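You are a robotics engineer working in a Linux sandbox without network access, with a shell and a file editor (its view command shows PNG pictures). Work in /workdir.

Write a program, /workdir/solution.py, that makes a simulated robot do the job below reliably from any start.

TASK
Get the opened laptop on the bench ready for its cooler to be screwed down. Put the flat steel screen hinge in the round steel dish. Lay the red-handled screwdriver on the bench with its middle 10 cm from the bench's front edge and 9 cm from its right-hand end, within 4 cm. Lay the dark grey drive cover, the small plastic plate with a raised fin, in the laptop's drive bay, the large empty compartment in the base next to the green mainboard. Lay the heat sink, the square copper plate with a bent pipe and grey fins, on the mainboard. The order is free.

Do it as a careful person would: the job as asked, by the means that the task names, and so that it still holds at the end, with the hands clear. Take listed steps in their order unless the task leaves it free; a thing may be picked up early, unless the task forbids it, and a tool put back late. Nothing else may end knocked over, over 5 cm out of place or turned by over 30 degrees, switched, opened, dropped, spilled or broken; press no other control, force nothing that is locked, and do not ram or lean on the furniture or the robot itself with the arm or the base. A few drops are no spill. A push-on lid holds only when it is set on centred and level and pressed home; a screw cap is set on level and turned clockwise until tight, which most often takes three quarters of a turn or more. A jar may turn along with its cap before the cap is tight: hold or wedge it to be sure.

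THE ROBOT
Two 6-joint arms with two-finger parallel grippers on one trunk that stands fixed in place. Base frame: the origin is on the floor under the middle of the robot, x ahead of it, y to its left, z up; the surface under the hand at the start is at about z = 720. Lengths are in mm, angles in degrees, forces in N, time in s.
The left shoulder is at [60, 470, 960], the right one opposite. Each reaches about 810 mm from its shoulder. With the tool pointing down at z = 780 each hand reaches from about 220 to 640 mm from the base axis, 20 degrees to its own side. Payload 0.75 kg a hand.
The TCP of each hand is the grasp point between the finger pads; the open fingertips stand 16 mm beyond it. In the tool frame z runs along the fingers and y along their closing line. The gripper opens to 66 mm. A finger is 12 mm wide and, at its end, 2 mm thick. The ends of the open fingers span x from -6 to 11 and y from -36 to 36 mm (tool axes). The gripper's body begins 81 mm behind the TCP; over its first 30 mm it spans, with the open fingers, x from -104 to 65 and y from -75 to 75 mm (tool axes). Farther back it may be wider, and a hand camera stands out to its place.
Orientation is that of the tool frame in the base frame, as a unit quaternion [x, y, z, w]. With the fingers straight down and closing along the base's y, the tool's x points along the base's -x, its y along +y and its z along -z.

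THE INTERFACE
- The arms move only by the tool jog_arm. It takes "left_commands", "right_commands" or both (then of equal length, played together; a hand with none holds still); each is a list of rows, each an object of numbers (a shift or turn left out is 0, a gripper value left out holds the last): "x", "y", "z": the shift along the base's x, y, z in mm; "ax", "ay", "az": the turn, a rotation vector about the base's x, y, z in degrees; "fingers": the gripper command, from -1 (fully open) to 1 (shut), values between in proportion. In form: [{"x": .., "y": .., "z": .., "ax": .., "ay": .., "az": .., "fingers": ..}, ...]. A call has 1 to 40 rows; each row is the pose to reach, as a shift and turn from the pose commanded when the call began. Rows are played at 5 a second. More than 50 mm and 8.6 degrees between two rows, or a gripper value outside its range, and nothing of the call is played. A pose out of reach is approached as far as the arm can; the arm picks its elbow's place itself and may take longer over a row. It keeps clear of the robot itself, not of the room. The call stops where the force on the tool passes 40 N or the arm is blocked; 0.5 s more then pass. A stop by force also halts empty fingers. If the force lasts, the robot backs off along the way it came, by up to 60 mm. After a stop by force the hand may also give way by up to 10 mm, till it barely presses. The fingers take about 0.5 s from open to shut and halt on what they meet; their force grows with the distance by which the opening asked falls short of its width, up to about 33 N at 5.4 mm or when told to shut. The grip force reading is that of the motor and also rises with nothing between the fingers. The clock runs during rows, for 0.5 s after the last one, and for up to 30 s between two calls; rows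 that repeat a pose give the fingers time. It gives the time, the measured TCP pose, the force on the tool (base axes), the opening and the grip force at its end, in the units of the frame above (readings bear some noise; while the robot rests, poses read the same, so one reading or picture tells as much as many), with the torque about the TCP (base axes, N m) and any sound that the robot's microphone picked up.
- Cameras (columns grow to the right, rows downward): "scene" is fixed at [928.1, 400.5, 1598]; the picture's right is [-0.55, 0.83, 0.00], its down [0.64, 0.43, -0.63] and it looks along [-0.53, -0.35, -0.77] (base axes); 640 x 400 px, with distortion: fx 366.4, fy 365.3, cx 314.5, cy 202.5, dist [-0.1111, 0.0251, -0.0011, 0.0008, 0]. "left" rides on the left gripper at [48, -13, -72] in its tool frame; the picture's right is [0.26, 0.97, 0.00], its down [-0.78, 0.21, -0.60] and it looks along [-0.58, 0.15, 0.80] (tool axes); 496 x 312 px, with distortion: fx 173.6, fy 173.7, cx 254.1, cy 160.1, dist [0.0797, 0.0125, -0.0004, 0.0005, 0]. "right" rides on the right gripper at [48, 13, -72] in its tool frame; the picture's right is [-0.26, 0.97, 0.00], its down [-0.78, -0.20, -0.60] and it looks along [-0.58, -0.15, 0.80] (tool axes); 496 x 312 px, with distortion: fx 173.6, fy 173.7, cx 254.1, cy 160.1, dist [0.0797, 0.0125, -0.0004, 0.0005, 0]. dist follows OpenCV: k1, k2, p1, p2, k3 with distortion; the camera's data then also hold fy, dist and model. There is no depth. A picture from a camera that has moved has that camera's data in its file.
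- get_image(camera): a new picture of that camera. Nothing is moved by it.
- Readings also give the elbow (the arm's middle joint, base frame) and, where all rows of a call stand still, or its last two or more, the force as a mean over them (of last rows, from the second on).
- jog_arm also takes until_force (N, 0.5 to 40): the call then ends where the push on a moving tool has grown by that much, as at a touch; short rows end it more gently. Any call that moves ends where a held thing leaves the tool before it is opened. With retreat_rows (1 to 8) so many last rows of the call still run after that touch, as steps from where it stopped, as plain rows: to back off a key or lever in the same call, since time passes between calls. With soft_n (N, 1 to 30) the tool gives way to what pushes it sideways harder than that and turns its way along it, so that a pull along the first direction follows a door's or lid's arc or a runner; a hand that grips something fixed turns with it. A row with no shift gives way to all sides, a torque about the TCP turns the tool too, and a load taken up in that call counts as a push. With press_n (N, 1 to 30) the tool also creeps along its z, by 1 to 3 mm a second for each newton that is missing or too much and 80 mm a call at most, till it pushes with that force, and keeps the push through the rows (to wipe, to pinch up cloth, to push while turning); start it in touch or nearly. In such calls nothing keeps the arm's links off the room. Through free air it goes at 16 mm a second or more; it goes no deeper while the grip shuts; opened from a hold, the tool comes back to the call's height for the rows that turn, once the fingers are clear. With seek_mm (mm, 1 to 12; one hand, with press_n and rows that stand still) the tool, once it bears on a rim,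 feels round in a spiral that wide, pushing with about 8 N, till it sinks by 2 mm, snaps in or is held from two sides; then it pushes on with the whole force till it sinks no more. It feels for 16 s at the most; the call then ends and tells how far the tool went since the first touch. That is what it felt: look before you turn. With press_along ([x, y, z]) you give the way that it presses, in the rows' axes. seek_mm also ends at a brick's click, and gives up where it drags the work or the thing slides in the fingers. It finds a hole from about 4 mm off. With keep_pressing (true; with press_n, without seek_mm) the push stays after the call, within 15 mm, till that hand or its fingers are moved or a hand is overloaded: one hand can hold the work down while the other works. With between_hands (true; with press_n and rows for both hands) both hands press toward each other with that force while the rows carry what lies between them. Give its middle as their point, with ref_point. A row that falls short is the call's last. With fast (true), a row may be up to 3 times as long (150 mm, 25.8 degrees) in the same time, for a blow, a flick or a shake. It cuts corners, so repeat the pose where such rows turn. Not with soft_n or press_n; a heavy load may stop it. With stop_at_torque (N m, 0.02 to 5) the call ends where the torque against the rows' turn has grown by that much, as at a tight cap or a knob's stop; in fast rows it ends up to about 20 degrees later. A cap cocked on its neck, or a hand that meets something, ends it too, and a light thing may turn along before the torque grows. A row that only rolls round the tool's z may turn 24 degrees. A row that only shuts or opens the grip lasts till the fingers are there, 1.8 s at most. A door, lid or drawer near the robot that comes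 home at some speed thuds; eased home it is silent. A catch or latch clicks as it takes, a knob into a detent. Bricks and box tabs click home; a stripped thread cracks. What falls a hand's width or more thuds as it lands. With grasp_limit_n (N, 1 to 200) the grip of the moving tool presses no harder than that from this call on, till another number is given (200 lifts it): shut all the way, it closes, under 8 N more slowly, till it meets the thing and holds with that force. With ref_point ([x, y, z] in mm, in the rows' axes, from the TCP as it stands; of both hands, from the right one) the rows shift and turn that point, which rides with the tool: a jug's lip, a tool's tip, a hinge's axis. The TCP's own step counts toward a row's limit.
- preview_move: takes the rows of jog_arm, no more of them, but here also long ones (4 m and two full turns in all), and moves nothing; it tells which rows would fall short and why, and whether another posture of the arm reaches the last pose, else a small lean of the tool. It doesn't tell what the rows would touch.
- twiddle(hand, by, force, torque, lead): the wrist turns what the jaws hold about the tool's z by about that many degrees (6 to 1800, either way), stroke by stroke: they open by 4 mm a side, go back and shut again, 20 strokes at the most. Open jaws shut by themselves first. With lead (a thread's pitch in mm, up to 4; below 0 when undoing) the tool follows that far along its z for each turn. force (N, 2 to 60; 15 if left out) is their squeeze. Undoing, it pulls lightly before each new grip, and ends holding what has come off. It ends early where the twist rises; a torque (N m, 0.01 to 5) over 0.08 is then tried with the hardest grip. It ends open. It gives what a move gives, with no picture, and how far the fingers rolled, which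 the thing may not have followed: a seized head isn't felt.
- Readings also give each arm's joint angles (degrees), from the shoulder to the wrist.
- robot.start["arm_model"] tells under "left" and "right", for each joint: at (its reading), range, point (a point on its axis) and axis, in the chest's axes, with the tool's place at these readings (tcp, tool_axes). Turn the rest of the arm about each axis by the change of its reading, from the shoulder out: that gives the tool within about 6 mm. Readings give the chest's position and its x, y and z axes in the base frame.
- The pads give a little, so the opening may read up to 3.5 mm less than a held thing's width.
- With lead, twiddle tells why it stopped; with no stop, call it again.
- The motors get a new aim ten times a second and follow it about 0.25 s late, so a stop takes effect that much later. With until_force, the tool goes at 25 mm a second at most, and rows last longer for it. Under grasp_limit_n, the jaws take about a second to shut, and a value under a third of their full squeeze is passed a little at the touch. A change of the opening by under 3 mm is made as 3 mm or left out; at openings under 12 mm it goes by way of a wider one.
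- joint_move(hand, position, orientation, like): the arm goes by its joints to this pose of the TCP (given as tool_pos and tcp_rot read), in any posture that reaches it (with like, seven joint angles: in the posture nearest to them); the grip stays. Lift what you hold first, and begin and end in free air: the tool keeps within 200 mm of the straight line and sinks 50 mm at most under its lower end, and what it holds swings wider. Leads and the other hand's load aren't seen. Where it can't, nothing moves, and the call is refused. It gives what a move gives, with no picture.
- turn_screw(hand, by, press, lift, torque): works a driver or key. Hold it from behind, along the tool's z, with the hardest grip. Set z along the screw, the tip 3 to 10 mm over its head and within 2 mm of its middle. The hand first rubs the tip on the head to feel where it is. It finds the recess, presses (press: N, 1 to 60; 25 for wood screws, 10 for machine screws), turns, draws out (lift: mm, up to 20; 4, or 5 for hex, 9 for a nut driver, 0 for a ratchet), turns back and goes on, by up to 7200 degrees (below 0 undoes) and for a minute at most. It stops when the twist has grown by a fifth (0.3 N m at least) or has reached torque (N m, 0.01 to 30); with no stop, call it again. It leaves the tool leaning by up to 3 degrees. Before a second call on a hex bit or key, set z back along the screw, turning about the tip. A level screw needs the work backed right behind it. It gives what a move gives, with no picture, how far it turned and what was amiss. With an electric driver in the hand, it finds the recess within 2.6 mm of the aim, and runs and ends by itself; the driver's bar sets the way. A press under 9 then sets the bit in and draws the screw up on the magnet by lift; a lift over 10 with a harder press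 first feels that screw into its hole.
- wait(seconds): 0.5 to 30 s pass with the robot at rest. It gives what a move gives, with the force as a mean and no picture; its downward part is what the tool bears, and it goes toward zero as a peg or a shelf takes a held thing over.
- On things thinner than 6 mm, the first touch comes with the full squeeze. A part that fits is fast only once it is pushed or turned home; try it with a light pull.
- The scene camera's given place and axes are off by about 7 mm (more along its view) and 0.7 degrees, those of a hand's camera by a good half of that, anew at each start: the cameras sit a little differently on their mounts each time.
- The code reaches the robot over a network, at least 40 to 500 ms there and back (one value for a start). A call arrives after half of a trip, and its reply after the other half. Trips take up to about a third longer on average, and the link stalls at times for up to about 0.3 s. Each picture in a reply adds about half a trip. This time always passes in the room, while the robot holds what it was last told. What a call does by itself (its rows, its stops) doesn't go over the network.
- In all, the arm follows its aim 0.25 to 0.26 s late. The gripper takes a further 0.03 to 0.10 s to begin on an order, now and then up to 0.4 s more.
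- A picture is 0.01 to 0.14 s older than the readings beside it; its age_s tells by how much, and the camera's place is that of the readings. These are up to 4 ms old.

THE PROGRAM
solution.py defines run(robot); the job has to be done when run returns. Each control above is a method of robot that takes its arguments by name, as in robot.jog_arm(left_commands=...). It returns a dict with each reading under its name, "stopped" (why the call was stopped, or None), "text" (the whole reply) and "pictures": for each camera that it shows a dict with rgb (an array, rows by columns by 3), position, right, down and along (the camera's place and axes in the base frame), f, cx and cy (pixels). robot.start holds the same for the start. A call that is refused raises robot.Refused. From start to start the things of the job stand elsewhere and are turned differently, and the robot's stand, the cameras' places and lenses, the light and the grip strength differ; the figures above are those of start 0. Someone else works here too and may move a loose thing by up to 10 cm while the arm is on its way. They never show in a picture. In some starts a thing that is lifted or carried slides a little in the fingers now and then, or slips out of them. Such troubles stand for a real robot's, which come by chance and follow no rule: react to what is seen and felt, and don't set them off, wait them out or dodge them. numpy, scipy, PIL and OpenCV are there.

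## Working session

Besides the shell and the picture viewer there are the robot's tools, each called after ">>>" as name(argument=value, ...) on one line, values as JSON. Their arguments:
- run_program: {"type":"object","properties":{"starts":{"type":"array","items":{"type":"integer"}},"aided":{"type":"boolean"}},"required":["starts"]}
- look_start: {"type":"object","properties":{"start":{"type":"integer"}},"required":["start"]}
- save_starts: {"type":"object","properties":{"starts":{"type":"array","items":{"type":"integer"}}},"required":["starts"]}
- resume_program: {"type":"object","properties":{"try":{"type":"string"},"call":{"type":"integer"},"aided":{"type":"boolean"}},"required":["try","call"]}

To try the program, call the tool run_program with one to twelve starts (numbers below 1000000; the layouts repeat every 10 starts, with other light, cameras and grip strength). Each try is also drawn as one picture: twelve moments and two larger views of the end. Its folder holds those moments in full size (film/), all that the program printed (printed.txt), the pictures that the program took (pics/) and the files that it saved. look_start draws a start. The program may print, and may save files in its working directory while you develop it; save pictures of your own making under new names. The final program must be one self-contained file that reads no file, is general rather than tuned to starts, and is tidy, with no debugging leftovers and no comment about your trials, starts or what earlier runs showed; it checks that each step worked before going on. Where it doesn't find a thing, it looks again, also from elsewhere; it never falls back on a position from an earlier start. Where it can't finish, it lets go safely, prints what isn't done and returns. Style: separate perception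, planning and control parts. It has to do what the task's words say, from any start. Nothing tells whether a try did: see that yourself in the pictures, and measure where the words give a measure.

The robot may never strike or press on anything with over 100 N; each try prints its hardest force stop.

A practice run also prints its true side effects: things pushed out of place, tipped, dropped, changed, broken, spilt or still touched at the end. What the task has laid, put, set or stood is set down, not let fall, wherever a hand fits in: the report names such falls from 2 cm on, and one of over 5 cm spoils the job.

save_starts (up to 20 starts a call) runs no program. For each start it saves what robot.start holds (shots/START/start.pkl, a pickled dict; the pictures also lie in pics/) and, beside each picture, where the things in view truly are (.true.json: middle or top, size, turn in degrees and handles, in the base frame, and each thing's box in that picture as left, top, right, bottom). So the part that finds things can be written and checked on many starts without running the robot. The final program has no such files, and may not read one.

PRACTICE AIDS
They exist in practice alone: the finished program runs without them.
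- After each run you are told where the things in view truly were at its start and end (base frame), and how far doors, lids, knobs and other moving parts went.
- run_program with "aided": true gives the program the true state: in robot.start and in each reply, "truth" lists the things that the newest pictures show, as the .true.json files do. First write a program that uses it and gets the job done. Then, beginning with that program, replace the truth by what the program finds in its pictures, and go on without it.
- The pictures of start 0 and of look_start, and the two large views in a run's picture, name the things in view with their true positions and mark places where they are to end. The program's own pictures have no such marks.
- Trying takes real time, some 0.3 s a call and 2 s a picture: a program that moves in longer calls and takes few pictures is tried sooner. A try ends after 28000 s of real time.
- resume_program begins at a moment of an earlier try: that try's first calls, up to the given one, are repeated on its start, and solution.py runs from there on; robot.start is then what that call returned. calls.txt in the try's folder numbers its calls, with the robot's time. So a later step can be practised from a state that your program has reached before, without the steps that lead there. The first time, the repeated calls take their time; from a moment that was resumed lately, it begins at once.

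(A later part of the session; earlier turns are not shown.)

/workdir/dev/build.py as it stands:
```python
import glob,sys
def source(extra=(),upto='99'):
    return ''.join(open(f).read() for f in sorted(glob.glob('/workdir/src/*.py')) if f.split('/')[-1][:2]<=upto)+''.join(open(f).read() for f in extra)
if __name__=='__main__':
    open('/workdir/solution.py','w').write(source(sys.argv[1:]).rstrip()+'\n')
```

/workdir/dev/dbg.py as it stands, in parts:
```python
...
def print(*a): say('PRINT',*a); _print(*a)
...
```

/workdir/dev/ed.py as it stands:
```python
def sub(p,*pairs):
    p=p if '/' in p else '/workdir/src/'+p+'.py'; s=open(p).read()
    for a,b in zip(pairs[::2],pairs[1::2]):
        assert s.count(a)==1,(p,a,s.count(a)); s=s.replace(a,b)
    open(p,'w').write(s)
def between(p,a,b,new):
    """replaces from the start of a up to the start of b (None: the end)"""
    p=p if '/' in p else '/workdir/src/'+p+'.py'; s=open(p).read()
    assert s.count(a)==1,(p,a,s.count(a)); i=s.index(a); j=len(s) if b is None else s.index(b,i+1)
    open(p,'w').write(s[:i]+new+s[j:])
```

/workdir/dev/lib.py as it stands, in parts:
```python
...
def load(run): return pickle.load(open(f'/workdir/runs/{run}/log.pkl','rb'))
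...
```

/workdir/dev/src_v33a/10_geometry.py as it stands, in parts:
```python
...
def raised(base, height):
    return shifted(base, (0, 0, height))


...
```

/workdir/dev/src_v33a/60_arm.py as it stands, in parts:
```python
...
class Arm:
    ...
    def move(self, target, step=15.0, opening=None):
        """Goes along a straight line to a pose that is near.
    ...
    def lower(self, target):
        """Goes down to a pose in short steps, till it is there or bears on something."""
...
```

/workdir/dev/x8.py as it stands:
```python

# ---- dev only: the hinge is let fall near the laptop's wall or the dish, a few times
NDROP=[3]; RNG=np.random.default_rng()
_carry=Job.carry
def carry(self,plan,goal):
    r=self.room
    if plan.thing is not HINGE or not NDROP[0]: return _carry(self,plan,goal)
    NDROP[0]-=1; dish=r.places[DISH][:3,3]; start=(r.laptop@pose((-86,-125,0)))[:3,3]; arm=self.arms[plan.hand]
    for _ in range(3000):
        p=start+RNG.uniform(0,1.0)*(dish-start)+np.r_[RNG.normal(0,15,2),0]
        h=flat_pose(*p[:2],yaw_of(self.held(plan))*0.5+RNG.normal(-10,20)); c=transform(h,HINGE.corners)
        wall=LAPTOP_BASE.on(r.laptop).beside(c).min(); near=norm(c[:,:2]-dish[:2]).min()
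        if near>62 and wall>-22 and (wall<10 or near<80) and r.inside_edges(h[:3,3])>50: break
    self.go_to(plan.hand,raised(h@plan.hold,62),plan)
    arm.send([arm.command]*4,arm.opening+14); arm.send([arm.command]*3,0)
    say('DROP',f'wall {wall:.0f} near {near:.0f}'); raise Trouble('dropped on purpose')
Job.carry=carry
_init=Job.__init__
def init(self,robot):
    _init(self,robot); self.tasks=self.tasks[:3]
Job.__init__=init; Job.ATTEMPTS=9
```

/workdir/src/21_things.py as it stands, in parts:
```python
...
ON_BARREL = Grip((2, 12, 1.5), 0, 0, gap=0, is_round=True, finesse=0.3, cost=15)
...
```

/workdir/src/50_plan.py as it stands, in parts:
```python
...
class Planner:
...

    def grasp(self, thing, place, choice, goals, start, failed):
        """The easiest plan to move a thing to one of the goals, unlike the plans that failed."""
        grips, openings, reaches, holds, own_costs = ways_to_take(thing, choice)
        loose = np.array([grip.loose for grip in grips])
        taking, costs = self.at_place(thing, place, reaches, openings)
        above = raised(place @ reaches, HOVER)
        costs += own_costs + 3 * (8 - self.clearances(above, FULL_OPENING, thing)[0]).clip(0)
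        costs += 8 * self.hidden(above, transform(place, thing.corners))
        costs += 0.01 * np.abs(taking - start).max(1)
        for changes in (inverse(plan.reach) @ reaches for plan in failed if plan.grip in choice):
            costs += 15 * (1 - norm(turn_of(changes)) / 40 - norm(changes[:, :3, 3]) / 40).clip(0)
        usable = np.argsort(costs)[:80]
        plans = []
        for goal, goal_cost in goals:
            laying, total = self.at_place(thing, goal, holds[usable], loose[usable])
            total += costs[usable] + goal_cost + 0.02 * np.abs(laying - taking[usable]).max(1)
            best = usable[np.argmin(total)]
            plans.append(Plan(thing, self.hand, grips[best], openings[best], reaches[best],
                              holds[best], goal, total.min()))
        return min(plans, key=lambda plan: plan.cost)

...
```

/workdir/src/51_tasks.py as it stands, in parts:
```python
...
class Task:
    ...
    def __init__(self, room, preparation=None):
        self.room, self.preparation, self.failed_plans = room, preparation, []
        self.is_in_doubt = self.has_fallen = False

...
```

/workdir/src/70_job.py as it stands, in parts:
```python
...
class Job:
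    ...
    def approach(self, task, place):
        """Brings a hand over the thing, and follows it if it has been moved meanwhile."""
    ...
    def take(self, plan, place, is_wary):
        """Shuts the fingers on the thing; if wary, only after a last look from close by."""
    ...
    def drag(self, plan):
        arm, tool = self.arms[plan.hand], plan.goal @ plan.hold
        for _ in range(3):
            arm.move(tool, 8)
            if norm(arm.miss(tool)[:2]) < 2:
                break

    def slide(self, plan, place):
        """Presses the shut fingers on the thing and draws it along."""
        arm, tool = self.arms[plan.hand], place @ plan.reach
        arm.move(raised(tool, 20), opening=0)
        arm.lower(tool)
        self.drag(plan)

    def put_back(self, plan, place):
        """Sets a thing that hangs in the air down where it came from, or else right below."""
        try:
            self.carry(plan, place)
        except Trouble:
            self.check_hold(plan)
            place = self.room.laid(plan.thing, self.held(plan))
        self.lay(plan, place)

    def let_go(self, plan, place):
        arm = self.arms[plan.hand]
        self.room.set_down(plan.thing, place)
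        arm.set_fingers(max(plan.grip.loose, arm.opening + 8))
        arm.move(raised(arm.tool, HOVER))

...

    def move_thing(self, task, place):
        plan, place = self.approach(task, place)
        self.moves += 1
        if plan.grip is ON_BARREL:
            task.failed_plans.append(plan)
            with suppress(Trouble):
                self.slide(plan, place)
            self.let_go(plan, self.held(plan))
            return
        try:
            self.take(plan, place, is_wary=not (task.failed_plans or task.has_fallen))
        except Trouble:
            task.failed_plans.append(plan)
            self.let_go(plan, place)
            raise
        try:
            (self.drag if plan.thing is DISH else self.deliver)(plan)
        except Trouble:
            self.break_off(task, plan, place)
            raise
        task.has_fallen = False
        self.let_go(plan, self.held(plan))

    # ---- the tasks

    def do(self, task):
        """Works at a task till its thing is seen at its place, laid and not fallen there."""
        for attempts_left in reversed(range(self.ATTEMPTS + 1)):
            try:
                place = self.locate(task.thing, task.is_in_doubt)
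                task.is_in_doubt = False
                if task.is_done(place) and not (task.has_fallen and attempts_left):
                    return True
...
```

```bash
cd /workdir; sed -n '/^\[176\] DROP/,/^\[285\] DROP/p' runs/045_start260/dbg.txt | grep -v "find dish" | cut -c1-150; python3 - <<'E'
import glob,json,collections,numpy as np
R=collections.defaultdict(set)
for f in glob.glob('/workdir/shots/*/pics/*.true.json')[:200]:
    T=json.load(open(f)); T=T if isinstance(T,list) else T.get('things',T)
    try: lap=[t for t in T if t['name']=='opened laptop'][0]['centre']
    except Exception: continue
    for t in T:
        c=t.get('centre') or t.get('top') or t.get('middle')
        R[t['name']].add(tuple(int(v) for v in np.round((np.array(c)-lap)[:2]/10)*10))
for k,v in R.items(): print(k,sorted(v)[:10])
E
```

```text
[176] DROP wall -14 near 170
[177] fingers 36 35.9
[178] PRINT hinge: dropped on purpose
[185] askew hinge 130 [ 351.8 -119.5  730.2] y-44 t27 q0.71 s0.99 look0  T [ 355. -122.  735.] y-47 t26 z715.0
[192] askew hinge 45 [ 352.1 -119.6  730.6] y-43 t27 q0.69 s0.97 look0  T [ 355. -122.  735.] y-47 t26 z715.0
[196] plan hinge right w0 cost 24.6 lean -8 roll -5 goal [ -97.2 -221.3   -0.6] y-43 t27
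[199] find hinge [ 351.1 -119.7  730.8] y-44 t27 q0.80 s1.00   T [ 355. -122.  735.] y-47 t26 z715.0
[203] lowered open 0.0 miss [-0.4 -1.4  7.2] f [-8.7, -7.4, 12.4]
[206] dragged open 0.0 miss [2.5 1.  2.5] f [6.1, 3.9, 11.3]
[207] fingers 8 8.0
[210] find hinge [ 349.5 -121.4  720. ] y-45 t0 q0.59 s0.80 next q0.45 s0.67  T [ 354. -126.  734.] y-49 t24 z716.0
[215] plan hinge right w0 cost 28.9 lean -16 roll 0 goal [ -99.3 -223.1    0. ] y-45 t0
[217] find hinge NONE next q0.41 s0.83  T [ 354. -126.  734.] y-49 t24 z716.0
[219] find hinge NONE next q0.46 s0.65  T [ 354. -126.  734.] y-49 t24 z716.0
[221] find hinge [ 349.3 -124.   720. ] y-45 t0 q0.48 s0.84 next q0.38 s0.63  T [ 354. -126.  734.] y-49 t24 z716.0
[221] plan hinge right w0 cost 26.6 lean -16 roll 0 goal [ -99.6 -225.6    0. ] y-45 t0
[223] find hinge NONE next q0.42 s0.84  T [ 354. -126.  734.] y-49 t24 z716.0
[226] lowered open 0.0 miss [ 3.   2.7 17.8] f [-11.4, -13.1, 15.7]
[229] dragged open 0.0 miss [3.9 0.2 3.1] f [14.1, 6.3, 4.1]
[230] fingers 8 8.2
[233] find hinge [ 360.8 -123.   720. ] y-56 t0 q0.64 s0.84 next q0.58 s0.40  T [ 358. -128.  733.] y-49 t22 z716.0
[237] plan hinge right w0 cost 26.7 lean 16 roll 0 goal [ -88.5 -224.9    0. ] y-56 t0
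[239] find hinge [ 356.3 -122.5  720. ] y-51 t0 q0.57 s0.83 next q0.40 s0.55  T [ 358. -128.  733.] y-49 t22 z716.0
[242] lowered open 0.0 miss [ 1.8  0.  16.6] f [-6.8, -9.3, 17.9]
[245] dragged open 0.0 miss [2.4 0.1 2.2] f [-10.4, -8.6, 13.9]
[246] fingers 8 8.0
[249] find hinge [ 356.8 -128.7  720. ] y-45 t0 q0.62 s0.87 next q0.50 s0.56  T [ 361. -133.  732.] y-48 t20 z716.0
[254] plan hinge right w0 cost 27.0 lean 16 roll -14 goal [ -92.3 -230.8    0. ] y-45 t0
[257] find hinge [ 357.1 -129.   720. ] y-47 t0 q0.58 s0.91 next q0.48 s0.75  T [ 361. -133.  732.] y-48 t20 z716.0
[260] lowered open 0.0 miss [ 1.1 -0.5 15.8] f [-7.7, -7.2, 15.2]
[263] dragged open 0.0 miss [ 2.4 -2.4  1.1] f [6.9, 2.3, 14.7]
[264] fingers 8 7.6
[267] find hinge [ 356.4 -130.5  720. ] y-47 t0 q0.58 s0.89 next q0.49 s0.75  T [ 360. -135.  732.] y-48 t19 z717.0
[272] plan hinge right w18.3 cost 24.0 lean -16 roll 5 goal [ -42.1 -381.8   14.5] y-60 t0
[274] find hinge [ 356.6 -133.3  720. ] y-46 t0 q0.47 s0.97 next q0.35 s0.49  T [ 360. -135.  732.] y-48 t19 z717.0
[279] lowered open 36.7 miss [-1.8 -1.6 -0.2] f [-11.2, -10.1, 6.8]
[280] fingers 0 23.2
[282] tipped? hinge False 1.0s  T [ 359. -138.  778.] y-46 t18 z763.0
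[285] DROP wall -14 near 177
steel screen hinge [(-90, -120)]
screw dish [(-120, -260), (-110, -330), (-110, -270), (-100, -310), (-70, -400), (-70, -310), (-70, -270), (-50, -400), (-40, -280)]
red screwdriver [(90, -240), (110, -260), (110, -240), (120, -320), (120, -260), (130, -330), (130, -270), (140, -310), (140, -260), (150, -260)]
repair bench [(190, 310)]
grey drive cover [(20, 380), (70, 310), (70, 380), (90, 360), (100, 260), (110, 240), (110, 250), (120, 320), (120, 350), (120, 370)]
laptop drive bay [(-20, 100)]
copper heat sink [(-110, 360), (-100, 340), (-80, 410), (-70, 260), (-70, 380), (-60, 290), (-50, 380), (-40, 250), (-40, 280), (-40, 300)]
green mainboard [(-30, -50)]
silver fan rotor [(80, -60)]
silver blower fan [(90, -60)]
opened laptop [(0, 0)]
laptop screen lid [(190, 0)]
white ribbon cable [(180, -450)]
white antenna wire [(240, 180)]
small steel bracket [(280, -390)]
black laptop keyboard [(350, 290)]
```

```bash
cd /workdir/dev; python3 - <<'E'
from ed import *
between('70_job','    def slide(self','    def put_back(self','')
between('70_job','    def move_thing(self','''        except Trouble:
            task.failed_plans.append(plan)
            self.let_go(plan, place)''','''    def slide(self, task, plan, place):
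        """Presses the shut fingers on the thing and draws it along, as far as it follows."""
        arm, tool = self.arms[plan.hand], place @ plan.reach
        task.failed_plans.append(plan)
        task.is_in_doubt = True
        try:
            arm.move(raised(tool, 20), opening=0)
            arm.lower(tool)
            self.drag(plan)
        finally:
            self.let_go(plan, place)

    def take_and_place(self, task, plan, place):
        try:
            self.take(plan, place, is_wary=not (task.failed_plans or task.has_fallen))
''')
sub('70_job','''    # ---- the tasks
''','''    def move_thing(self, task, place):
        plan, place = self.approach(task, place)
        self.moves += 1
        (self.slide if plan.grip is ON_BARREL else self.take_and_place)(task, plan, place)

    # ---- the tasks
''')
sub('50_plan','''"""The easiest plan to move a thing to one of the goals, unlike the plans that failed."""''','''"""The easiest plan with a choice of grips and goals, unlike the plans already tried."""''',
'goals, start, failed):','goals, start, tried):','for plan in failed if','for plan in tried if')
E
sed -i 's/failed_plans/tried_plans/g' ../src/*.py; python3 build.py; python3 lint.py; diff src_v32/70_job.py ../src/70_job.py; diff src_v32/50_plan.py ../src/50_plan.py; sed -n 1,50p ../src/51_tasks.py
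```

```text
unused ['_', '__init__', 'brighter']
long match_maps 41
2219 lines
[(2189, 'print(f"{task.thing.name}: {trouble}")'), (2212, 'print(trouble)'), (2214, 'print(f"Not done: {undone}." if undone else "All four things are at their places.")')]
30,32c30,31
<         dish_at_home = DishAtHome(self.room)
<         self.tasks = [ScrewdriverToCorner(self.room, DishAside(self.room)), dish_at_home,
<                       HingeIntoDish(self.room, dish_at_home), SinkOntoBoard(self.room),
---
>         self.tasks = [ScrewdriverToCorner(self.room, DishAside(self.room)), DishAtHome(self.room),
>                       HingeIntoDish(self.room, DishOffHinge(self.room)), SinkOntoBoard(self.room),
198,200c197,198
<         goals = task.goals()
<         plans = [planner.grasp(task.thing, place, goals, self.arms[hand].joints, task.failed_plans)
<                  for hand, planner in self.planners.items()] if goals else []
---
>         plans = [self.planners[hand].grasp(task.thing, place, *move, arm.joints, task.tried_plans)
>                  for move in task.moves() if all(move) for hand, arm in self.arms.items()]
290c288
<         self.room.places[plan.thing] = self.room.laid(plan.thing, place)
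---
>         self.room.set_down(plan.thing, place)
298c296
<             task.failed_plans.append(plan)
---
>             task.tried_plans.append(plan)
309,311c307,319
<     def move_thing(self, task, place):
<         plan, place = self.approach(task, place)
<         self.moves += 1
---
>     def slide(self, task, plan, place):
>         """Presses the shut fingers on the thing and draws it along, as far as it follows."""
>         arm, tool = self.arms[plan.hand], place @ plan.reach
>         task.tried_plans.append(plan)
>         task.is_in_doubt = True
>         try:
>             arm.move(raised(tool, 20), opening=0)
>             arm.lower(tool)
>             self.drag(plan)
>         finally:
>             self.let_go(plan, place)
> 
>     def take_and_place(self, task, plan, place):
313c321
<             self.take(plan, place, is_wary=not task.failed_plans)
---
>             self.take(plan, place, is_wary=not (task.tried_plans or task.has_fallen))
315c323
<             task.failed_plans.append(plan)
---
>             task.tried_plans.append(plan)
324a333,337
> 
>     def move_thing(self, task, place):
>         plan, place = self.approach(task, place)
>         self.moves += 1
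>         (self.slide if plan.grip is ON_BARREL else self.take_and_place)(task, plan, place)
30c30
< def ways_to_take(thing):
---
> def ways_to_take(thing, choice):
37c37
<         range(len(thing.grips)), (0, 180), (-38, -26, -16, -8, 0, 8, 16, 26, 38),
---
>         range(len(choice)), (0, 180), (-38, -26, -16, -8, 0, 8, 16, 26, 38),
39c39
<     grips = [thing.grips[number] for number in index]
---
>     grips = [choice[number] for number in index]
42c42
<     openings = np.minimum(width + 2 * FINGER_GAP + np.abs(twist) / 3, FULL_OPENING)
---
>     openings = np.minimum(width + 2 * FINGER_GAP + np.abs(twist) / 3, FULL_OPENING) * (width > 0)
67c67
<         return (self.room.distances(middles, thing, hollow) - HAND_BALLS[:, 3]).min(-1)
---
>         return (self.room.distances(middles, thing, hollow=hollow) - HAND_BALLS[:, 3]).min(-1)
109,114c109,116
<         sunk = (BENCH_Z + self.room.heights(tips, thing) - tips[..., 2]).max(1)
<         return joints, costs + 3 * (sunk - 2).clip(0)
< 
<     def grasp(self, thing, place, goals, start, failed):
<         """The easiest plan to move a thing to one of the goals, unlike the plans that failed."""
<         grips, openings, reaches, holds, own_costs = ways_to_take(thing)
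---
>         floors = self.room.heights(tips, thing)
>         sunk = (BENCH_Z + floors - tips[..., 2]).max(1)
>         is_astride_wall = np.count_nonzero(floors, 1) == 1
>         return joints, costs + 3 * (sunk - 2).clip(0) + 50 * is_astride_wall
> 
>     def grasp(self, thing, place, choice, goals, start, tried):
>         """The easiest plan with a choice of grips and goals, unlike the plans already tried."""
>         grips, openings, reaches, holds, own_costs = ways_to_take(thing, choice)
121,122c123
<         for plan in failed:
<             changes = inverse(plan.reach) @ reaches
---
>         for changes in (inverse(plan.reach) @ reaches for plan in tried if plan.grip in choice):
# ======================================================================================
# Planning: where the things are to go
# ======================================================================================

class Task:
    """One thing to move: goals() lists poses with their costs, is_done() judges a place.

    Another task may have to prepare the goal. After a mishap the thing's pose is in doubt.
    """

    thing, wording = None, ""

    def __init__(self, room, preparation=None):
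        self.room, self.preparation, self.tried_plans = room, preparation, []
        self.is_in_doubt = self.has_fallen = False

    def moves(self):
        """Pairs of grips and the goals that they serve."""
        return [(self.thing.grips, self.goals())]


class HingeIntoDish(Task):
    """On the bench, the hinge may first be slid to where the fingers have more room."""

    thing, wording = HINGE, "the hinge is not in the dish"

    def moves(self):
        barrel = self.room.barrel()
        if self.room.heights(barrel) > 0:
            return super().moves()
        ends = at_height(barrel[:2] + circle(30, 16), BENCH_Z + ON_BARREL.point[2])
        margins = np.minimum(self.room.distances(ends, HINGE).min(0), self.room.inside_edges(ends))
        goal = shifted(self.room.places[HINGE], ends[np.argmax(margins)] - barrel)
        return [*super().moves(), ((ON_BARREL,), [(goal, 0)])]

    def goals(self):
        floor = raised(self.room.places[DISH], DISH_FLOOR)
        return [(place, 0) for place in floor @ yaw_turns(30)]

    def is_done(self, place):
        return DISH in self.room.places and apart(place, self.room.places[DISH]) < 45


class CoverIntoBay(Task):
    thing, wording = COVER, "the drive cover is not in the drive bay"

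    def goals(self):
        # Off the middle, so that the finger outside the fin has room.
        return [(self.room.laptop @ flat_pose(*BAY.frame[:2, 3], yaw, BAY_Z) @ pose((4, 6, 0)), 0)
                for yaw in (90, -90)]
```

```bash
cd /workdir/dev; python3 build.py dbg.py x8.py
```

```text
(no output)
```

>>> run_program(starts=[263,264,266,269], aided=true)

```text
start 263: the program ran to its end; ended at 791 s after 287 calls; force stops 0; side effects: none; picture: runs/046_start263/film.png
truly, at the start (base frame, mm): steel screen hinge middle [415.0, -55.0, 739.0], turned -90.0 degrees; screw dish middle [464.0, -213.0, 741.0], turned -158.0 degrees; red screwdriver middle [646.0, -194.0, 729.0], turned -173.0 degrees; repair bench top [688.0, 383.0, 720.0], turned -90.0 degrees; grey drive cover middle [609.0, 319.0, 733.0], turned 52.0 degrees; laptop drive bay top [483.0, 168.0, 723.0], turned -90.0 degrees; copper heat sink middle [438.0, 363.0, 725.0], turned -87.0 degrees; green mainboard middle [474.0, 18.0, 734.0], turned -90.0 degrees; opened laptop middle [501.0, 70.0, 731.0], turned -90.0 degrees; silver fan rotor middle [582.0, 13.0, 743.0], turned to 0.0 degrees (shut 0.0, open 360.0); silver blower fan middle [588.0, 13.0, 742.0], turned -76.0 degrees; laptop screen lid middle [691.0, 69.0, 835.0], turned to 124.0 degrees (shut 0.0, open 124.0)
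truly, at the end (base frame, mm): steel screen hinge middle [471.0, -219.0, 737.0], turned 147.0 degrees; screw dish middle [464.0, -213.0, 741.0], turned -172.0 degrees; red screwdriver middle [428.0, -348.0, 728.0], turned -60.0 degrees; repair bench top [688.0, 383.0, 720.0], turned -90.0 degrees; grey drive cover middle [609.0, 319.0, 733.0], turned 52.0 degrees; laptop drive bay top [483.0, 168.0, 723.0], turned -90.0 degrees; copper heat sink middle [438.0, 363.0, 725.0], turned -87.0 degrees; green mainboard middle [474.0, 18.0, 734.0], turned -90.0 degrees
truly, parts that move: silver fan rotor turns from 0 (shut) to 360 (open) degrees: 0 at the start, 0 to 0 on the way, 0 at the end; laptop screen lid turns from 0 (shut) to 124 (open) degrees: 124 at the start, 124 to 124 on the way, 124 at the end; mainboard start button slides from 0 (shut) to 1 (open) mm: -0 at the start, -0 to -0 on the way, -0 at the end
hinge: dropped on purpose
hinge: dropped on purpose
hinge: dropped on purpose
All four things are at their places.
calls 288 pics 94 cpu 331

start 264: the program ran to its end; ended at 1332 s after 467 calls; force stops 0; side effects: none; picture: runs/046_start264/film.png
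truly, at the start (base frame, mm): steel screen hinge middle [365.0, -55.0, 739.0], turned -90.0 degrees; screw dish middle [381.0, -199.0, 741.0], turned -94.0 degrees; red screwdriver middle [577.0, -259.0, 729.0], turned 95.0 degrees; repair bench top [638.0, 384.0, 720.0], turned -90.0 degrees; grey drive cover middle [559.0, 309.0, 733.0], turned -88.0 degrees; laptop drive bay top [433.0, 168.0, 723.0], turned -90.0 degrees; copper heat sink middle [383.0, 446.0, 725.0], turned 2.0 degrees; green mainboard middle [424.0, 18.0, 734.0], turned -90.0 degrees; opened laptop middle [451.0, 70.0, 731.0], turned -90.0 degrees; silver fan rotor middle [532.0, 13.0, 743.0], turned to 0.0 degrees (shut 0.0, open 360.0); silver blower fan middle [538.0, 13.0, 742.0], turned -76.0 degrees; laptop screen lid middle [641.0, 70.0, 835.0], turned to 124.0 degrees (shut 0.0, open 124.0)
truly, at the end (base frame, mm): steel screen hinge middle [378.0, -200.0, 737.0], turned 61.0 degrees; screw dish middle [382.0, -198.0, 741.0], turned -88.0 degrees; red screwdriver middle [374.0, -354.0, 728.0], turned 179.0 degrees; repair bench top [638.0, 384.0, 720.0], turned -90.0 degrees; grey drive cover middle [559.0, 309.0, 733.0], turned -88.0 degrees; laptop drive bay top [433.0, 168.0, 723.0], turned -90.0 degrees; copper heat sink middle [383.0, 446.0, 725.0], turned 2.0 degrees; green mainboard middle [424.0, 18.0, 734.0], turned -90.0 degrees
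truly, parts that move: silver fan rotor turns from 0 (shut) to 360 (open) degrees: 0 at the start, 0 to 0 on the way, 0 at the end; laptop screen lid turns from 0 (shut) to 124 (open) degrees: 124 at the start, 124 to 124.3 on the way, 124.3 at the end; mainboard start button slides from 0 (shut) to 1 (open) mm: -0 at the start, -0 to -0 on the way, -0 at the end
screwdriver: the right hand stopped in row 5 (right hand): the held thing left the tool; the commanded pose is now the measured one
hinge: dropped on purpose
hinge: dropped on purpose
hinge: the right hand has no clear way
hinge: the right hand stopped in row 10 (right hand): the held thing left the tool; the commanded pose is now the measured one
All four things are at their places.
calls 468 pics 142 cpu 560

start 266: the program ran to its end; ended at 1406 s after 457 calls; force stops 0; side effects: none; picture: runs/046_start266/film.png
truly, at the start (base frame, mm): steel screen hinge middle [415.0, -5.0, 739.0], turned -90.0 degrees; screw dish middle [379.0, -138.0, 741.0], turned 1.0 degrees; red screwdriver middle [625.0, -137.0, 729.0], turned -131.0 degrees; repair bench top [688.0, 434.0, 720.0], turned -90.0 degrees; grey drive cover middle [595.0, 478.0, 733.0], turned 112.0 degrees; laptop drive bay top [483.0, 218.0, 723.0], turned -90.0 degrees; copper heat sink middle [389.0, 477.0, 725.0], turned -77.0 degrees; green mainboard middle [474.0, 68.0, 734.0], turned -90.0 degrees; opened laptop middle [501.0, 120.0, 731.0], turned -90.0 degrees; silver fan rotor middle [582.0, 63.0, 743.0], turned to 0.0 degrees (shut 0.0, open 360.0); silver blower fan middle [588.0, 63.0, 742.0], turned -76.0 degrees; laptop screen lid middle [691.0, 120.0, 835.0], turned to 124.0 degrees (shut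 0.0, open 124.0)
truly, at the end (base frame, mm): steel screen hinge middle [387.0, -137.0, 737.0], turned 66.0 degrees; screw dish middle [378.0, -134.0, 741.0], turned 10.0 degrees; red screwdriver middle [420.0, -293.0, 728.0], turned -90.0 degrees; repair bench top [688.0, 434.0, 720.0], turned -90.0 degrees; grey drive cover middle [595.0, 478.0, 733.0], turned 112.0 degrees; laptop drive bay top [483.0, 218.0, 723.0], turned -90.0 degrees; copper heat sink middle [389.0, 477.0, 725.0], turned -77.0 degrees; green mainboard middle [471.0, 66.0, 734.0], turned -90.0 degrees
truly, parts that move: silver fan rotor turns from 0 (shut) to 360 (open) degrees: 0 at the start, 0 to 0 on the way, 0 at the end; laptop screen lid turns from 0 (shut) to 124 (open) degrees: 124 at the start, 124 to 124.6 on the way, 124.6 at the end; mainboard start button slides from 0 (shut) to 1 (open) mm: -0 at the start, -0 to -0 on the way, -0 at the end; grey fan rotor turns from 0 (shut) to 360 (open) degrees: 0 at the start, 0 to 0 on the way, 0 at the end; drive test button slides from 0 (shut) to 2 (open) mm: -0 at the start, -0 to -0 on the way, -0 at the end; spray bottle trigger turns from 0 (shut) to 20 (open) degrees: -0 at the start, -0 to -0 on the way, -0 at the end
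hinge: dropped on purpose
hinge: no hand can move the hinge
hinge: the hinge is not found
hinge: dropped on purpose
hinge: the right hand has no clear way
All four things are at their places.
calls 458 pics 160 cpu 645

start 269: the program ran to its end; ended at 977 s after 367 calls; force stops 1, the hardest at 50 N; side effects: none; picture: runs/046_start269/film.png
truly, at the start (base frame, mm): steel screen hinge middle [365.0, 45.0, 739.0], turned -90.0 degrees; screw dish middle [356.0, -136.0, 741.0], turned -56.0 degrees; red screwdriver middle [591.0, -138.0, 729.0], turned 167.0 degrees; repair bench top [638.0, 484.0, 720.0], turned -90.0 degrees; grey drive cover middle [548.0, 425.0, 733.0], turned -7.0 degrees; laptop drive bay top [433.0, 268.0, 723.0], turned -90.0 degrees; copper heat sink middle [402.0, 551.0, 725.0], turned -86.0 degrees; green mainboard middle [424.0, 118.0, 734.0], turned -90.0 degrees; silver fan rotor middle [532.0, 113.0, 743.0], turned to 0.0 degrees (shut 0.0, open 360.0); silver blower fan middle [538.0, 113.0, 742.0], turned -76.0 degrees; opened laptop middle [451.0, 170.0, 731.0], turned -90.0 degrees; laptop screen lid middle [641.0, 170.0, 835.0], turned to 124.0 degrees (shut 0.0, open 124.0)
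truly, at the end (base frame, mm): steel screen hinge middle [358.0, -147.0, 737.0], turned -17.0 degrees; screw dish middle [359.0, -142.0, 741.0], turned -63.0 degrees; red screwdriver middle [377.0, -252.0, 728.0], turned -12.0 degrees; repair bench top [638.0, 484.0, 720.0], turned -90.0 degrees; grey drive cover middle [548.0, 425.0, 733.0], turned -7.0 degrees; laptop drive bay top [433.0, 268.0, 723.0], turned -90.0 degrees; copper heat sink middle [402.0, 551.0, 725.0], turned -86.0 degrees; green mainboard middle [424.0, 118.0, 734.0], turned -90.0 degrees
truly, parts that move: silver fan rotor turns from 0 (shut) to 360 (open) degrees: 0 at the start, 0 to 0 on the way, 0 at the end; laptop screen lid turns from 0 (shut) to 124 (open) degrees: 124 at the start, 124 to 124 on the way, 124 at the end; mainboard start button slides from 0 (shut) to 1 (open) mm: -0 at the start, -0 to -0 on the way, -0 at the end
screwdriver: the right hand stopped in row 5 (right hand): the held thing left the tool; the commanded pose is now the measured one
screwdriver: the right hand stopped in row 5 (right hand): the force on the tool passed its limit at 50 N (the readings are from after the stop); the commanded pose is now the measured one
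hinge: the hinge has been moved
hinge: dropped on purpose
hinge: the right hand has no clear way
hinge: the right hand stopped in row 4 (right hand): the held thing left the tool; the commanded pose is now the measured one
All four things are at their places.
calls 368 pics 118 cpu 439
```

```bash
cd /workdir; for d in runs/046_*; do echo == $d; grep -A900 DROP $d/dbg.txt | grep "DROP\|plan hinge\|plan dish\|PRINT\|askew hinge 45" | grep -v "on purpose" | sed 's/ goal.*//' | cut -c1-120; done
```

```text
== runs/046_start263
[94] DROP wall -20 near 90
[111] askew hinge 45 [ 425.9 -106.5  738.8] y-2 t2 q0.81 s1.00 look0  T [ 425. -105.  743.] y-2 t0 z740.0
[115] plan hinge right w18.3 cost 59.9 lean 0 roll 0
[128] DROP wall 10 near 70
[144] askew hinge 45 [ 492.4 -125.7  720.4] y144 t9 q0.60 s1.00 look1  T [ 489. -122.  723.] y144 t174 z717.0
[146] plan dish right w5 cost 1.5 lean 0 roll 0
[162] plan hinge right w0 cost 15.7 lean 0 roll 5
[190] askew hinge 45 [ 478.5 -153.7  719.3] y143 t5 q0.76 s1.00 look1  T [ 475. -149.  723.] y143 t174 z717.0
[192] plan dish right w5 cost 1.4 lean 0 roll 0
[209] plan hinge right w18.3 cost 0.7 lean 0 roll 0
[219] DROP wall 93 near 77
[235] askew hinge 45 [ 434.5 -217.2  718.3] y-91 t1 q0.69 s1.00 look0  T [ 434. -216.  723.] y269 t0 z720.0
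[239] plan hinge right w18.3 cost 1.3 lean 0 roll 0
[264] plan dish right w5 cost 1.6 lean 0 roll 0
[287] PRINT All four things are at their places.
[287] PRINT calls 288 pics 94 cpu 331
== runs/046_start264
[121] DROP wall -12 near 72
[138] askew hinge 45 [ 389.5 -113.7  719.8] y156 t6 q0.47 s1.00 look1  T [ 381. -115.  723.] y157 t174 z717.0
[144] plan dish right w5 cost 1.8 lean 0 roll 0
[161] plan hinge right w0 cost 17.5 lean 0 roll 14
[192] askew hinge 45 [ 387.1 -145.   719.8] y155 t6 q0.75 s1.00 look1  T [ 378. -147.  723.] y155 t174 z717.0
[194] plan dish right w5 cost 1.5 lean 0 roll 0
[210] plan hinge right w18.3 cost 1.0 lean 0 roll 0
[224] DROP wall -4 near 153
[240] askew hinge 45 [ 407.7 -114.6  724.5] y145 t18 q0.73 s0.99 look1  T [ 400. -116.  729.] y144 t162 z715.0
[244] plan hinge right w18.3 cost 12.5 lean -8 roll 0
[262] PRINT hinge: the right hand has no clear way
[276] askew hinge 45 [ 425.9 -100.8  729.1] y177 t25 q0.78 s0.97 look1  T [ 416. -105.  732.] y179 t155 z716.0
[280] plan hinge right w0 cost 26.7 lean 0 roll 5
[307] askew hinge 45 [ 427.9 -107.1  728.2] y165 t22 q0.77 s1.00 look1  T [ 419. -110.  731.] y167 t160 z716.0
[311] plan hinge right w0 cost 22.7 lean 0 roll -5
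[335] askew hinge 45 [ 430.2 -112.2  720. ] y160 t5 q0.79 s1.00 look1  T [ 421. -114.  723.] y160 t174 z717.0
[339] plan hinge right w0 cost 24.7 lean 0 roll -24
[376] askew hinge 45 [ 431.1 -145.5  719.7] y158 t6 q0.75 s1.00 look1  T [ 422. -147.  723.] y157 t174 z717.0
[380] plan hinge right w18.3 cost 2.1 lean 0 roll 0
[394] PRINT hinge: the right hand stopped in row 10 (right hand): the held thing left the tool; the commanded pose is no
[409] askew hinge 45 [ 470.  -245.4  740.3] y106 t28 q0.81 s0.96 look1  T [ 465. -246.  746.] y109 t152 z726.0
[413] plan hinge right w18.3 cost 3.6 lean 0 roll 0
[444] plan dish right w5 cost 1.9 lean 0 roll 0
[467] PRINT All four things are at their places.
[467] PRINT calls 468 pics 142 cpu 560
== runs/046_start266
[94] DROP wall -22 near 65
[111] askew hinge 45 [404.6 -49.8 732.4] y178 t40 q0.50 s0.90 look1  T [402. -53. 736.] y175 t144 z719.0
[147] PRINT hinge: no hand can move the hinge
[185] PRINT hinge: the hinge is not found
[203] askew hinge 45 [404.7 -49.2 731.9] y176 t38 q0.52 s0.92 look1  T [402. -53. 736.] y175 t144 z719.0
[205] plan dish right w5 cost 2.3 lean 0 roll 0
[219] plan hinge right w0 cost 23.6 lean 0 roll -5
[244] askew hinge 45 [405.8 -54.8 729.5] y170 t23 q0.80 s0.99 look1  T [402. -57. 732.] y173 t158 z716.0
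[248] plan hinge right w0 cost 21.7 lean 8 roll 0
[277] askew hinge 45 [408.6 -63.2 721.2] y159 t5 q0.83 s1.00 look1  T [406. -64. 723.] y159 t174 z717.0
[281] plan hinge right w0 cost 23.2 lean -7 roll 24
[305] askew hinge 45 [406.7 -65.9 720.5] y163 t4 q0.84 s1.00 look1  T [403. -67. 723.] y163 t174 z717.0
[309] plan hinge right w0 cost 23.3 lean 0 roll 14
[339] askew hinge 45 [400.3 -99.  721. ] y-178 t6 q0.83 s1.00 look1  T [ 396. -101.  723.] y182 t174 z717.0
[343] plan hinge right w18.3 cost 1.8 lean 8 roll 0
[356] DROP wall -18 near 79
[371] askew hinge 45 [443.1 -33.  740.6] y111 t5 q0.78 s1.00 look0  T [444. -35. 743.] y111 t0 z740.0
[375] plan hinge right w18.3 cost 32.4 lean 8 roll 0
[392] PRINT hinge: the right hand has no clear way
[405] askew hinge 45 [441.7 -31.6 740. ] y112 t3 q0.78 s1.00 look0  T [443. -34. 743.] y112 t0 z740.0
[409] plan hinge right w18.3 cost 29.3 lean 0 roll 0
[433] plan dish right w5 cost 2.3 lean 0 roll 0
[457] PRINT All four things are at their places.
[457] PRINT calls 458 pics 160 cpu 645
== runs/046_start269
[181] DROP wall 5 near 90
[198] askew hinge 45 [381.9 -24.9 720.7] y176 t5 q0.81 s1.00 look1  T [378. -24. 723.] y176 t174 z717.0
[200] plan dish right w5 cost 1.6 lean 0 roll 0
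[215] plan hinge right w0 cost 15.6 lean 0 roll 5
[244] askew hinge 45 [369.5 -56.6 720.3] y175 t5 q0.77 s1.00 look1  T [366. -56. 723.] y174 t174 z717.0
[248] plan hinge right w18.3 cost 0.7 lean 0 roll 0
[262] DROP wall -4 near 133
[264] PRINT hinge: the right hand has no clear way
[278] askew hinge 45 [395.4 -45.  720.3] y107 t5 q0.77 s1.00 look1  T [395. -41. 723.] y106 t174 z717.0
[282] plan hinge right w18.3 cost 5.7 lean -8 roll 0
[294] PRINT hinge: the right hand stopped in row 4 (right hand): the held thing left the tool; the commanded pose is now
[308] askew hinge 45 [395.3 -34.9 720.3] y119 t6 q0.77 s1.00 look1  T [394. -31. 723.] y119 t174 z717.0
[312] plan hinge right w18.3 cost 10.2 lean 0 roll 0
[343] plan dish right w5 cost 1.6 lean 0 roll 0
[367] PRINT All four things are at their places.
[367] PRINT calls 368 pics 118 cpu 439
```

```bash
cd /workdir; sed -n '/^\[94\] DROP/,/^\[219\] plan/p' runs/046_start266/dbg.txt | cut -c1-150; echo; sed -n '9,/hinge: the hinge has been moved/p' runs/046_start269/dbg.txt | cut -c1-170
```

```text
[94] DROP wall -22 near 65
[95] fingers 36 36.0
[96] PRINT hinge: dropped on purpose
[104] askew hinge 130 [406.3 -50.3 728.1] y176 t34 q0.55 s0.94 look1  T [402. -53. 736.] y175 t144 z719.0
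[111] askew hinge 45 [404.6 -49.8 732.4] y178 t40 q0.50 s0.90 look1  T [402. -53. 736.] y175 t144 z719.0
[113] find hinge NONE next q0.75 s0.26  T [402. -53. 736.] y175 t144 z719.0
[115] find hinge NONE next q0.49 s1.00  T [402. -53. 736.] y175 t144 z719.0
[117] guess hinge NONE next q0.36 s1.00  T [402. -53. 736.] y175 t144 z719.0
[119] find hinge NONE next q0.80 s0.27  T [402. -53. 736.] y175 t144 z719.0
[121] find hinge NONE next q0.41 s0.53  T [402. -53. 736.] y175 t144 z719.0
[123] find hinge NONE next q0.45 s0.93  T [402. -53. 736.] y175 t144 z719.0
[125] find hinge NONE next q0.47 s0.65  T [402. -53. 736.] y175 t144 z719.0
[127] find hinge NONE next q0.49 s0.61  T [402. -53. 736.] y175 t144 z719.0
[129] find hinge NONE next q0.44 s0.53  T [402. -53. 736.] y175 t144 z719.0
[132] find hinge NONE next q0.39 s0.74  T [402. -53. 736.] y175 t144 z719.0
[134] find hinge NONE next q0.92 s0.22  T [402. -53. 736.] y175 t144 z719.0
[136] find hinge NONE   T [402. -53. 736.] y175 t144 z719.0
[138] find hinge NONE next q0.74 s0.21  T [402. -53. 736.] y175 t144 z719.0
[140] find hinge NONE next q0.87 s0.14  T [402. -53. 736.] y175 t144 z719.0
[142] find hinge [742.9 775.7 720. ] y-31 t0 q0.65 s0.66 next q0.57 s0.46  T [402. -53. 736.] y175 t144 z719.0
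[145] find dish [ 379.5 -134.3  720. ] y0 t0 q0.74 s0.84   T [ 379. -138.  741.] y1 t0 z720.0
[147] PRINT hinge: no hand can move the hinge
[154] askew hinge 130 [736.5 813.1 728.3] y-109 t41 q0.51 s0.52 look1  T [402. -53. 736.] y175 t144 z719.0
[156] find hinge NONE next q0.94 s0.15  T [402. -53. 736.] y175 t144 z719.0
[158] find hinge NONE next q0.33 s1.00  T [402. -53. 736.] y175 t144 z719.0
[160] guess hinge NONE next q0.35 s0.84  T [402. -53. 736.] y175 t144 z719.0
[162] find hinge NONE next q0.37 s0.42  T [402. -53. 736.] y175 t144 z719.0
[164] find hinge NONE next q0.46 s0.59  T [402. -53. 736.] y175 t144 z719.0
[166] find hinge NONE next q0.87 s0.05  T [402. -53. 736.] y175 t144 z719.0
[168] find hinge NONE next q0.62 s0.22  T [402. -53. 736.] y175 t144 z719.0
[170] find hinge NONE next q0.42 s0.69  T [402. -53. 736.] y175 t144 z719.0
[172] find hinge NONE next q0.40 s1.00  T [402. -53. 736.] y175 t144 z719.0
[174] find hinge NONE next q0.41 s1.00  T [402. -53. 736.] y175 t144 z719.0
[176] find hinge NONE next q0.51 s0.54  T [402. -53. 736.] y175 t144 z719.0
[179] find hinge NONE next q0.43 s0.78  T [402. -53. 736.] y175 t144 z719.0
[181] find hinge NONE next q0.43 s0.50  T [402. -53. 736.] y175 t144 z719.0
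[183] find hinge NONE next q0.40 s0.50  T [402. -53. 736.] y175 t144 z719.0
[185] find hinge NONE next q0.55 s0.49  T [402. -53. 736.] y175 t144 z719.0
[185] PRINT hinge: the hinge is not found
[187] find screwdriver [ 420.6 -291.5  720. ] y-90 t0 q0.76 s1.00   T [ 420. -293.  728.] y-90 t30 z715.0
[189] find dish [ 378.2 -135.6  720. ] y0 t0 q0.80 s0.84   T [ 379. -138.  741.] y1 t0 z720.0
[196] askew hinge 130 [404.6 -48.6 732.3] y177 t41 q0.67 s0.70 look1  T [402. -53. 736.] y175 t144 z719.0
[203] askew hinge 45 [404.7 -49.2 731.9] y176 t38 q0.52 s0.92 look1  T [402. -53. 736.] y175 t144 z719.0
[205] find dish [ 379.7 -134.1  720. ] y0 t0 q0.76 s0.85   T [ 379. -138.  741.] y1 t0 z720.0
[205] plan dish right w5 cost 2.3 lean 0 roll 0 goal [  38.7 -257.4    0. ] y-0 t0
[207] find dish [ 378.7 -135.4  720. ] y0 t0 q0.82 s0.74   T [ 379. -138.  741.] y1 t0 z720.0
[209] gone? dish False q0.79 s0.55 d2  T [ 379. -138.  741.] y1 t0 z720.0
[212] lowered open 23.0 miss [-0.2  0.4  1.8] f [-0.4, 2.2, 5.7]
[213] fingers 0 6.9
[215] dragged open 6.6 miss [-0.3  0.7  1.2] f [-20.2, -10.9, 6.0]
[216] fingers 23 22.6
[219] find dish [ 540.4 -132.2  720. ] y-0 t0 q0.80 s0.85   T [ 539. -135.  741.] y2 t0 z720.0
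[219] plan hinge right w0 cost 23.6 lean 0 roll -5 goal [ -96.1 -201.9    7.7] y176 t38

[51] find dish [ 356.  -136.6  720. ] y0 t0 q0.80 s0.89   T [ 356. -136.  741.] y-56 t0 z720.0
[51] plan screwdriver right w18 cost 6.6 lean -8 roll -5 goal [ -75.1 -418.     0. ] y-15 t0
[53] find screwdriver [ 591.3 -137.4  720. ] y167 t0 q0.74 s0.86   T [ 591. -138.  729.] y167 t1 z719.0
[55] gone? screwdriver False q0.78 s0.84 d1  T [ 591. -138.  729.] y167 t1 z719.0
[58] lowered open 35.9 miss [ 0.4 -0.8  2. ] f [-14.6, -9.6, 5.4]
[59] fingers 0 15.1
[61] fingers 28 28.1
[62] PRINT screwdriver: the right hand stopped in row 5 (right hand): the held thing left the tool; the commanded pose is now the measured one
[70] askew screwdriver 130 [ 591.2 -134.4  717.2] y165 t3 q0.84 s0.96 look0  T [ 592. -135.  728.] y164 t30 z715.0
[77] askew screwdriver 45 [ 591.6 -135.2  717.5] y165 t8 q0.82 s1.00 look0  T [ 592. -135.  728.] y164 t30 z715.0
[79] find dish [ 355.6 -136.4  720. ] y0 t0 q0.79 s0.91   T [ 356. -136.  741.] y-56 t0 z720.0
[81] plan screwdriver right w18 cost 7.3 lean 8 roll 14 goal [ -75.1 -417.7    0. ] y-150 t0
[83] find screwdriver [ 591.3 -134.7  720. ] y164 t0 q0.74 s1.00   T [ 592. -135.  728.] y164 t30 z715.0
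[85] fingers 44 44.5
[86] PRINT screwdriver: the right hand stopped in row 5 (right hand): the force on the tool passed its limit at 50 N (the readings are from after the stop); the commanded
[93] askew screwdriver 130 [ 591.4 -134.7  717.3] y165 t4 q0.84 s1.00 look0  T [ 592. -135.  728.] y164 t30 z715.0
[100] askew screwdriver 45 [ 591.3 -136.6  718. ] y165 t18 q0.82 s0.96 look0  T [ 592. -135.  728.] y164 t30 z715.0
[102] find dish [ 356.6 -138.2  720. ] y0 t0 q0.79 s0.98   T [ 356. -136.  741.] y-56 t0 z720.0
[104] plan screwdriver right w18 cost 23.1 lean -16 roll -14 goal [ -74.5 -418.     0. ] y-15 t0
[107] find screwdriver [ 591.  -137.2  718.2] y165 t18 q0.75 s0.90   T [ 592. -135.  728.] y164 t30 z715.0
[112] lowered open 36.1 miss [0.5 0.3 1.4] f [9.4, 8.5, 3.2]
[113] fingers 0 17.4
[115] tipped? screwdriver False 0.8s  T [ 590. -135.  769.] y165 t31 z756.0
[118] gone? dish False q0.68 s0.16 d2  T [ 356. -136.  741.] y-56 t0 z720.0
[124] lowered open 17.4 miss [ 1.  -0.   1.9] f [-3.2, -0.7, 4.8]
[125] fingers 28 28.3
[128] find screwdriver [ 377.5 -250.8  720. ] y-12 t0 q0.80 s1.00   T [ 377. -252.  728.] y-12 t30 z715.0
[130] find dish [ 356.9 -135.1  720. ] y0 t0 q0.69 s0.86   T [ 356. -136.  741.] y-56 t0 z720.0
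[132] find hinge [363.7  45.2 735.5] y0 t0 q0.82 s1.00 next q0.37 s0.99  T [365.  45. 739.] y0 t0 z736.0
[134] find dish [ 356.7 -136.   720. ] y0 t0 q0.68 s0.85 next q0.36 s0.91  T [ 356. -136.  741.] y-56 t0 z720.0
[134] plan hinge right w18.3 cost 10.6 lean 16 roll 5 goal [ -94.5 -305.8   14.5] y-30 t0
[136] find hinge [363.2  45.4 735.5] y0 t0 q0.86 s1.00   T [365.  45. 739.] y0 t0 z736.0
[138] gone? hinge True q0.13 s0.83 d5  T [378.  50. 739.] y-7 t0 z736.0
[139] fingers 44 43.9
[140] PRINT hinge: the hinge has been moved
```

```bash
cd /workdir/dev; python3 - <<'E'
import pickle,numpy as np
np.set_printoptions(suppress=True,precision=1,linewidth=200)
L,E=pickle.load(open('/workdir/runs/046_start269/log.pkl','rb'))
for i in range(80,88):
    d=L[i]; c=d['call']
    print(i,c[0],len(c[1].get('right_commands',[])),d.get('right_tool_pos'),d.get('right_joint angles'),d.get('right_contact_force'),d.get('right_moment'),d.get('right_elbow'),d.get('stopped'))
print(L[84]['call'][1]); print(L[84]['text'][:700])
E
ls ../runs/046_start269/pics | head -60 | tr '\n' ' '
```

```text
80 jog_arm 24 [391.1, 62.7, 896.1] [56.6, 57.1, 0.0, 29.6, 5.0, 80.8, 55.0] [-17.8, -26.6, -2.8] [0.3, -0.1, 0.02] [217.0, -233.0, 1073.0] None
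81 get_image 0 None None None None None None
82 jog_arm 10 [537.9, -145.7, 793.8] [32.4, 45.9, 0.0, 72.3, 7.3, 45.7, 45.2] [-16.4, -9.2, 3.0] [0.08, -0.24, -0.03] [277.1, -332.8, 1126.1] None
83 get_image 0 None None None None None None
84 jog_arm 5 [501.0, -168.3, 740.6] [32.1, 49.2, 0.0, 76.1, 8.0, 48.4, 45.2] [12.0, 6.0, 3.7] [-0.4, 0.58, 0.03] [284.9, -328.1, 1110.9] stopped in row 5 (right hand): the force on the tool passed its limit at 50 N (the readings are from after the stop); the commanded pose is now the measured one
85 jog_arm 5 [501.7, -165.9, 741.4] [32.4, 49.0, 0.0, 76.2, 7.9, 47.7, 45.5] [10.5, 6.8, 1.0] [-0.19, 0.43, -0.03] [283.9, -328.0, 1112.1] None
86 jog_arm 5 [500.3, -167.2, 784.1] [32.2, 44.5, 0.0, 75.7, 7.7, 53.7, 45.5] [-0.2, 0.2, -9.1] [0.23, -0.28, -0.03] [274.0, -334.8, 1132.0] None
87 jog_arm 7 [541.8, -145.5, 954.6] [34.3, 43.5, 0.0, 43.6, -0.9, 83.8, 32.3] [-23.5, -17.6, -6.1] [0.28, -0.17, 0.0] [265.8, -329.0, 1137.0] None
{'right_commands': [{'x': -20.960592473519114, 'y': -13.162328922670554, 'z': -27.023662360790127, 'ax': -2.2533350148389477, 'ay': 3.748831344268145, 'az': -0.07720605032971341, 'fingers': -0.09090909090909083}, {'x': -43.426560045431074, 'y': -27.241843553013098, 'z': -51.94987947425648, 'ax': -4.5084996203270595, 'ay': 7.496470392333364, 'az': -0.16052838973111114, 'fingers': -0.09090909090909083}, {'x': -39.567425267896226, 'y': -24.511952185396012, 'z': -63.17965463581754, 'ax': -4.658513020929373, 'ay': 8.14321098828429, 'az': 0.03981538334766442, 'fingers': -0.09090909090909083}, {'x': -33.91864800517783, 'y': -20.875190631684774, 'z': -74.17257576159386, 'ax': -4.496035839904723, 'ay': 8.386300193424571, 'az': -0.15136674655258273, 'fingers': -0.09090909090909083}, {'x': -30.150525135497617, 'y': -18.426961849491022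, 'z': -81.43676621480608, 'ax': -4.43705133631418, 'ay': 8.475034152029139, 'az': 0.0555032563763092, 'fingers': -0.09090909090909083}]}
time_s: 209.6
left_tool_pos: [238.2, 469.6, 998.7]
left_tcp_rot: [-0.04, 0.999, 0.008, 0.008]
left_contact_force: [0.6, 0.4, 0.7]
left_moment: [-0.01, 0.14, -0.01]
left_gripper_width: 66.0
left_gripper_force: 0.0
left_joint angles: [1.3, -34.7, 0.0, 132.8, -1.0, 81.1, 6.0]
left_elbow: [-61.9, 473.0, 1240.0]
right_tool_pos: [501.0, -168.3, 740.6]
right_tcp_rot: [0.157, 0.985, 0.077, 0.009]
right_contact_force: [12.0, 6.0, 3.7]
right_moment: [-0.4, 0.58, 0.03]
right_gripper_width: 36.4
right_gripper_force: 1.5
right_joint angles: [32.1, 49.2, 0.0, 76.1, 8.0, 48.4, 45.2]
right_elbow: [284.9, -328.1, 1110.9]
right joints allow a turn about the tool's z of: [130.0, -220.0]
chest position: [-0.1, 
000_left.json 000_left.png 000_right.json 000_right.png 000_scene.json 000_scene.png 001_scene.json 001_scene.png 005_scene.json 005_scene.png 006_left.json 006_left.png 008_left.json 008_left.png 011_left.json 011_left.png 014_left.json 014_left.png 017_left.json 017_left.png 019_left.json 019_left.png 022_left.json 022_left.png 025_left.json 025_left.png 027_left.json 027_left.png 028_right.json 028_right.png 032_right.json 032_right.png 035_right.json 035_right.png 037_right.json 037_right.png 040_right.json 040_right.png 042_right.json 042_right.png 045_right.json 045_right.png 048_right.json 048_right.png 050_right.json 050_right.png 053_right.json 053_right.png 055_right.json 055_right.png 058_right.json 058_right.png 061_right.json 061_right.png 063_right.json 063_right.png 066_right.json 066_right.png 068_right.json 068_right.png 
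```

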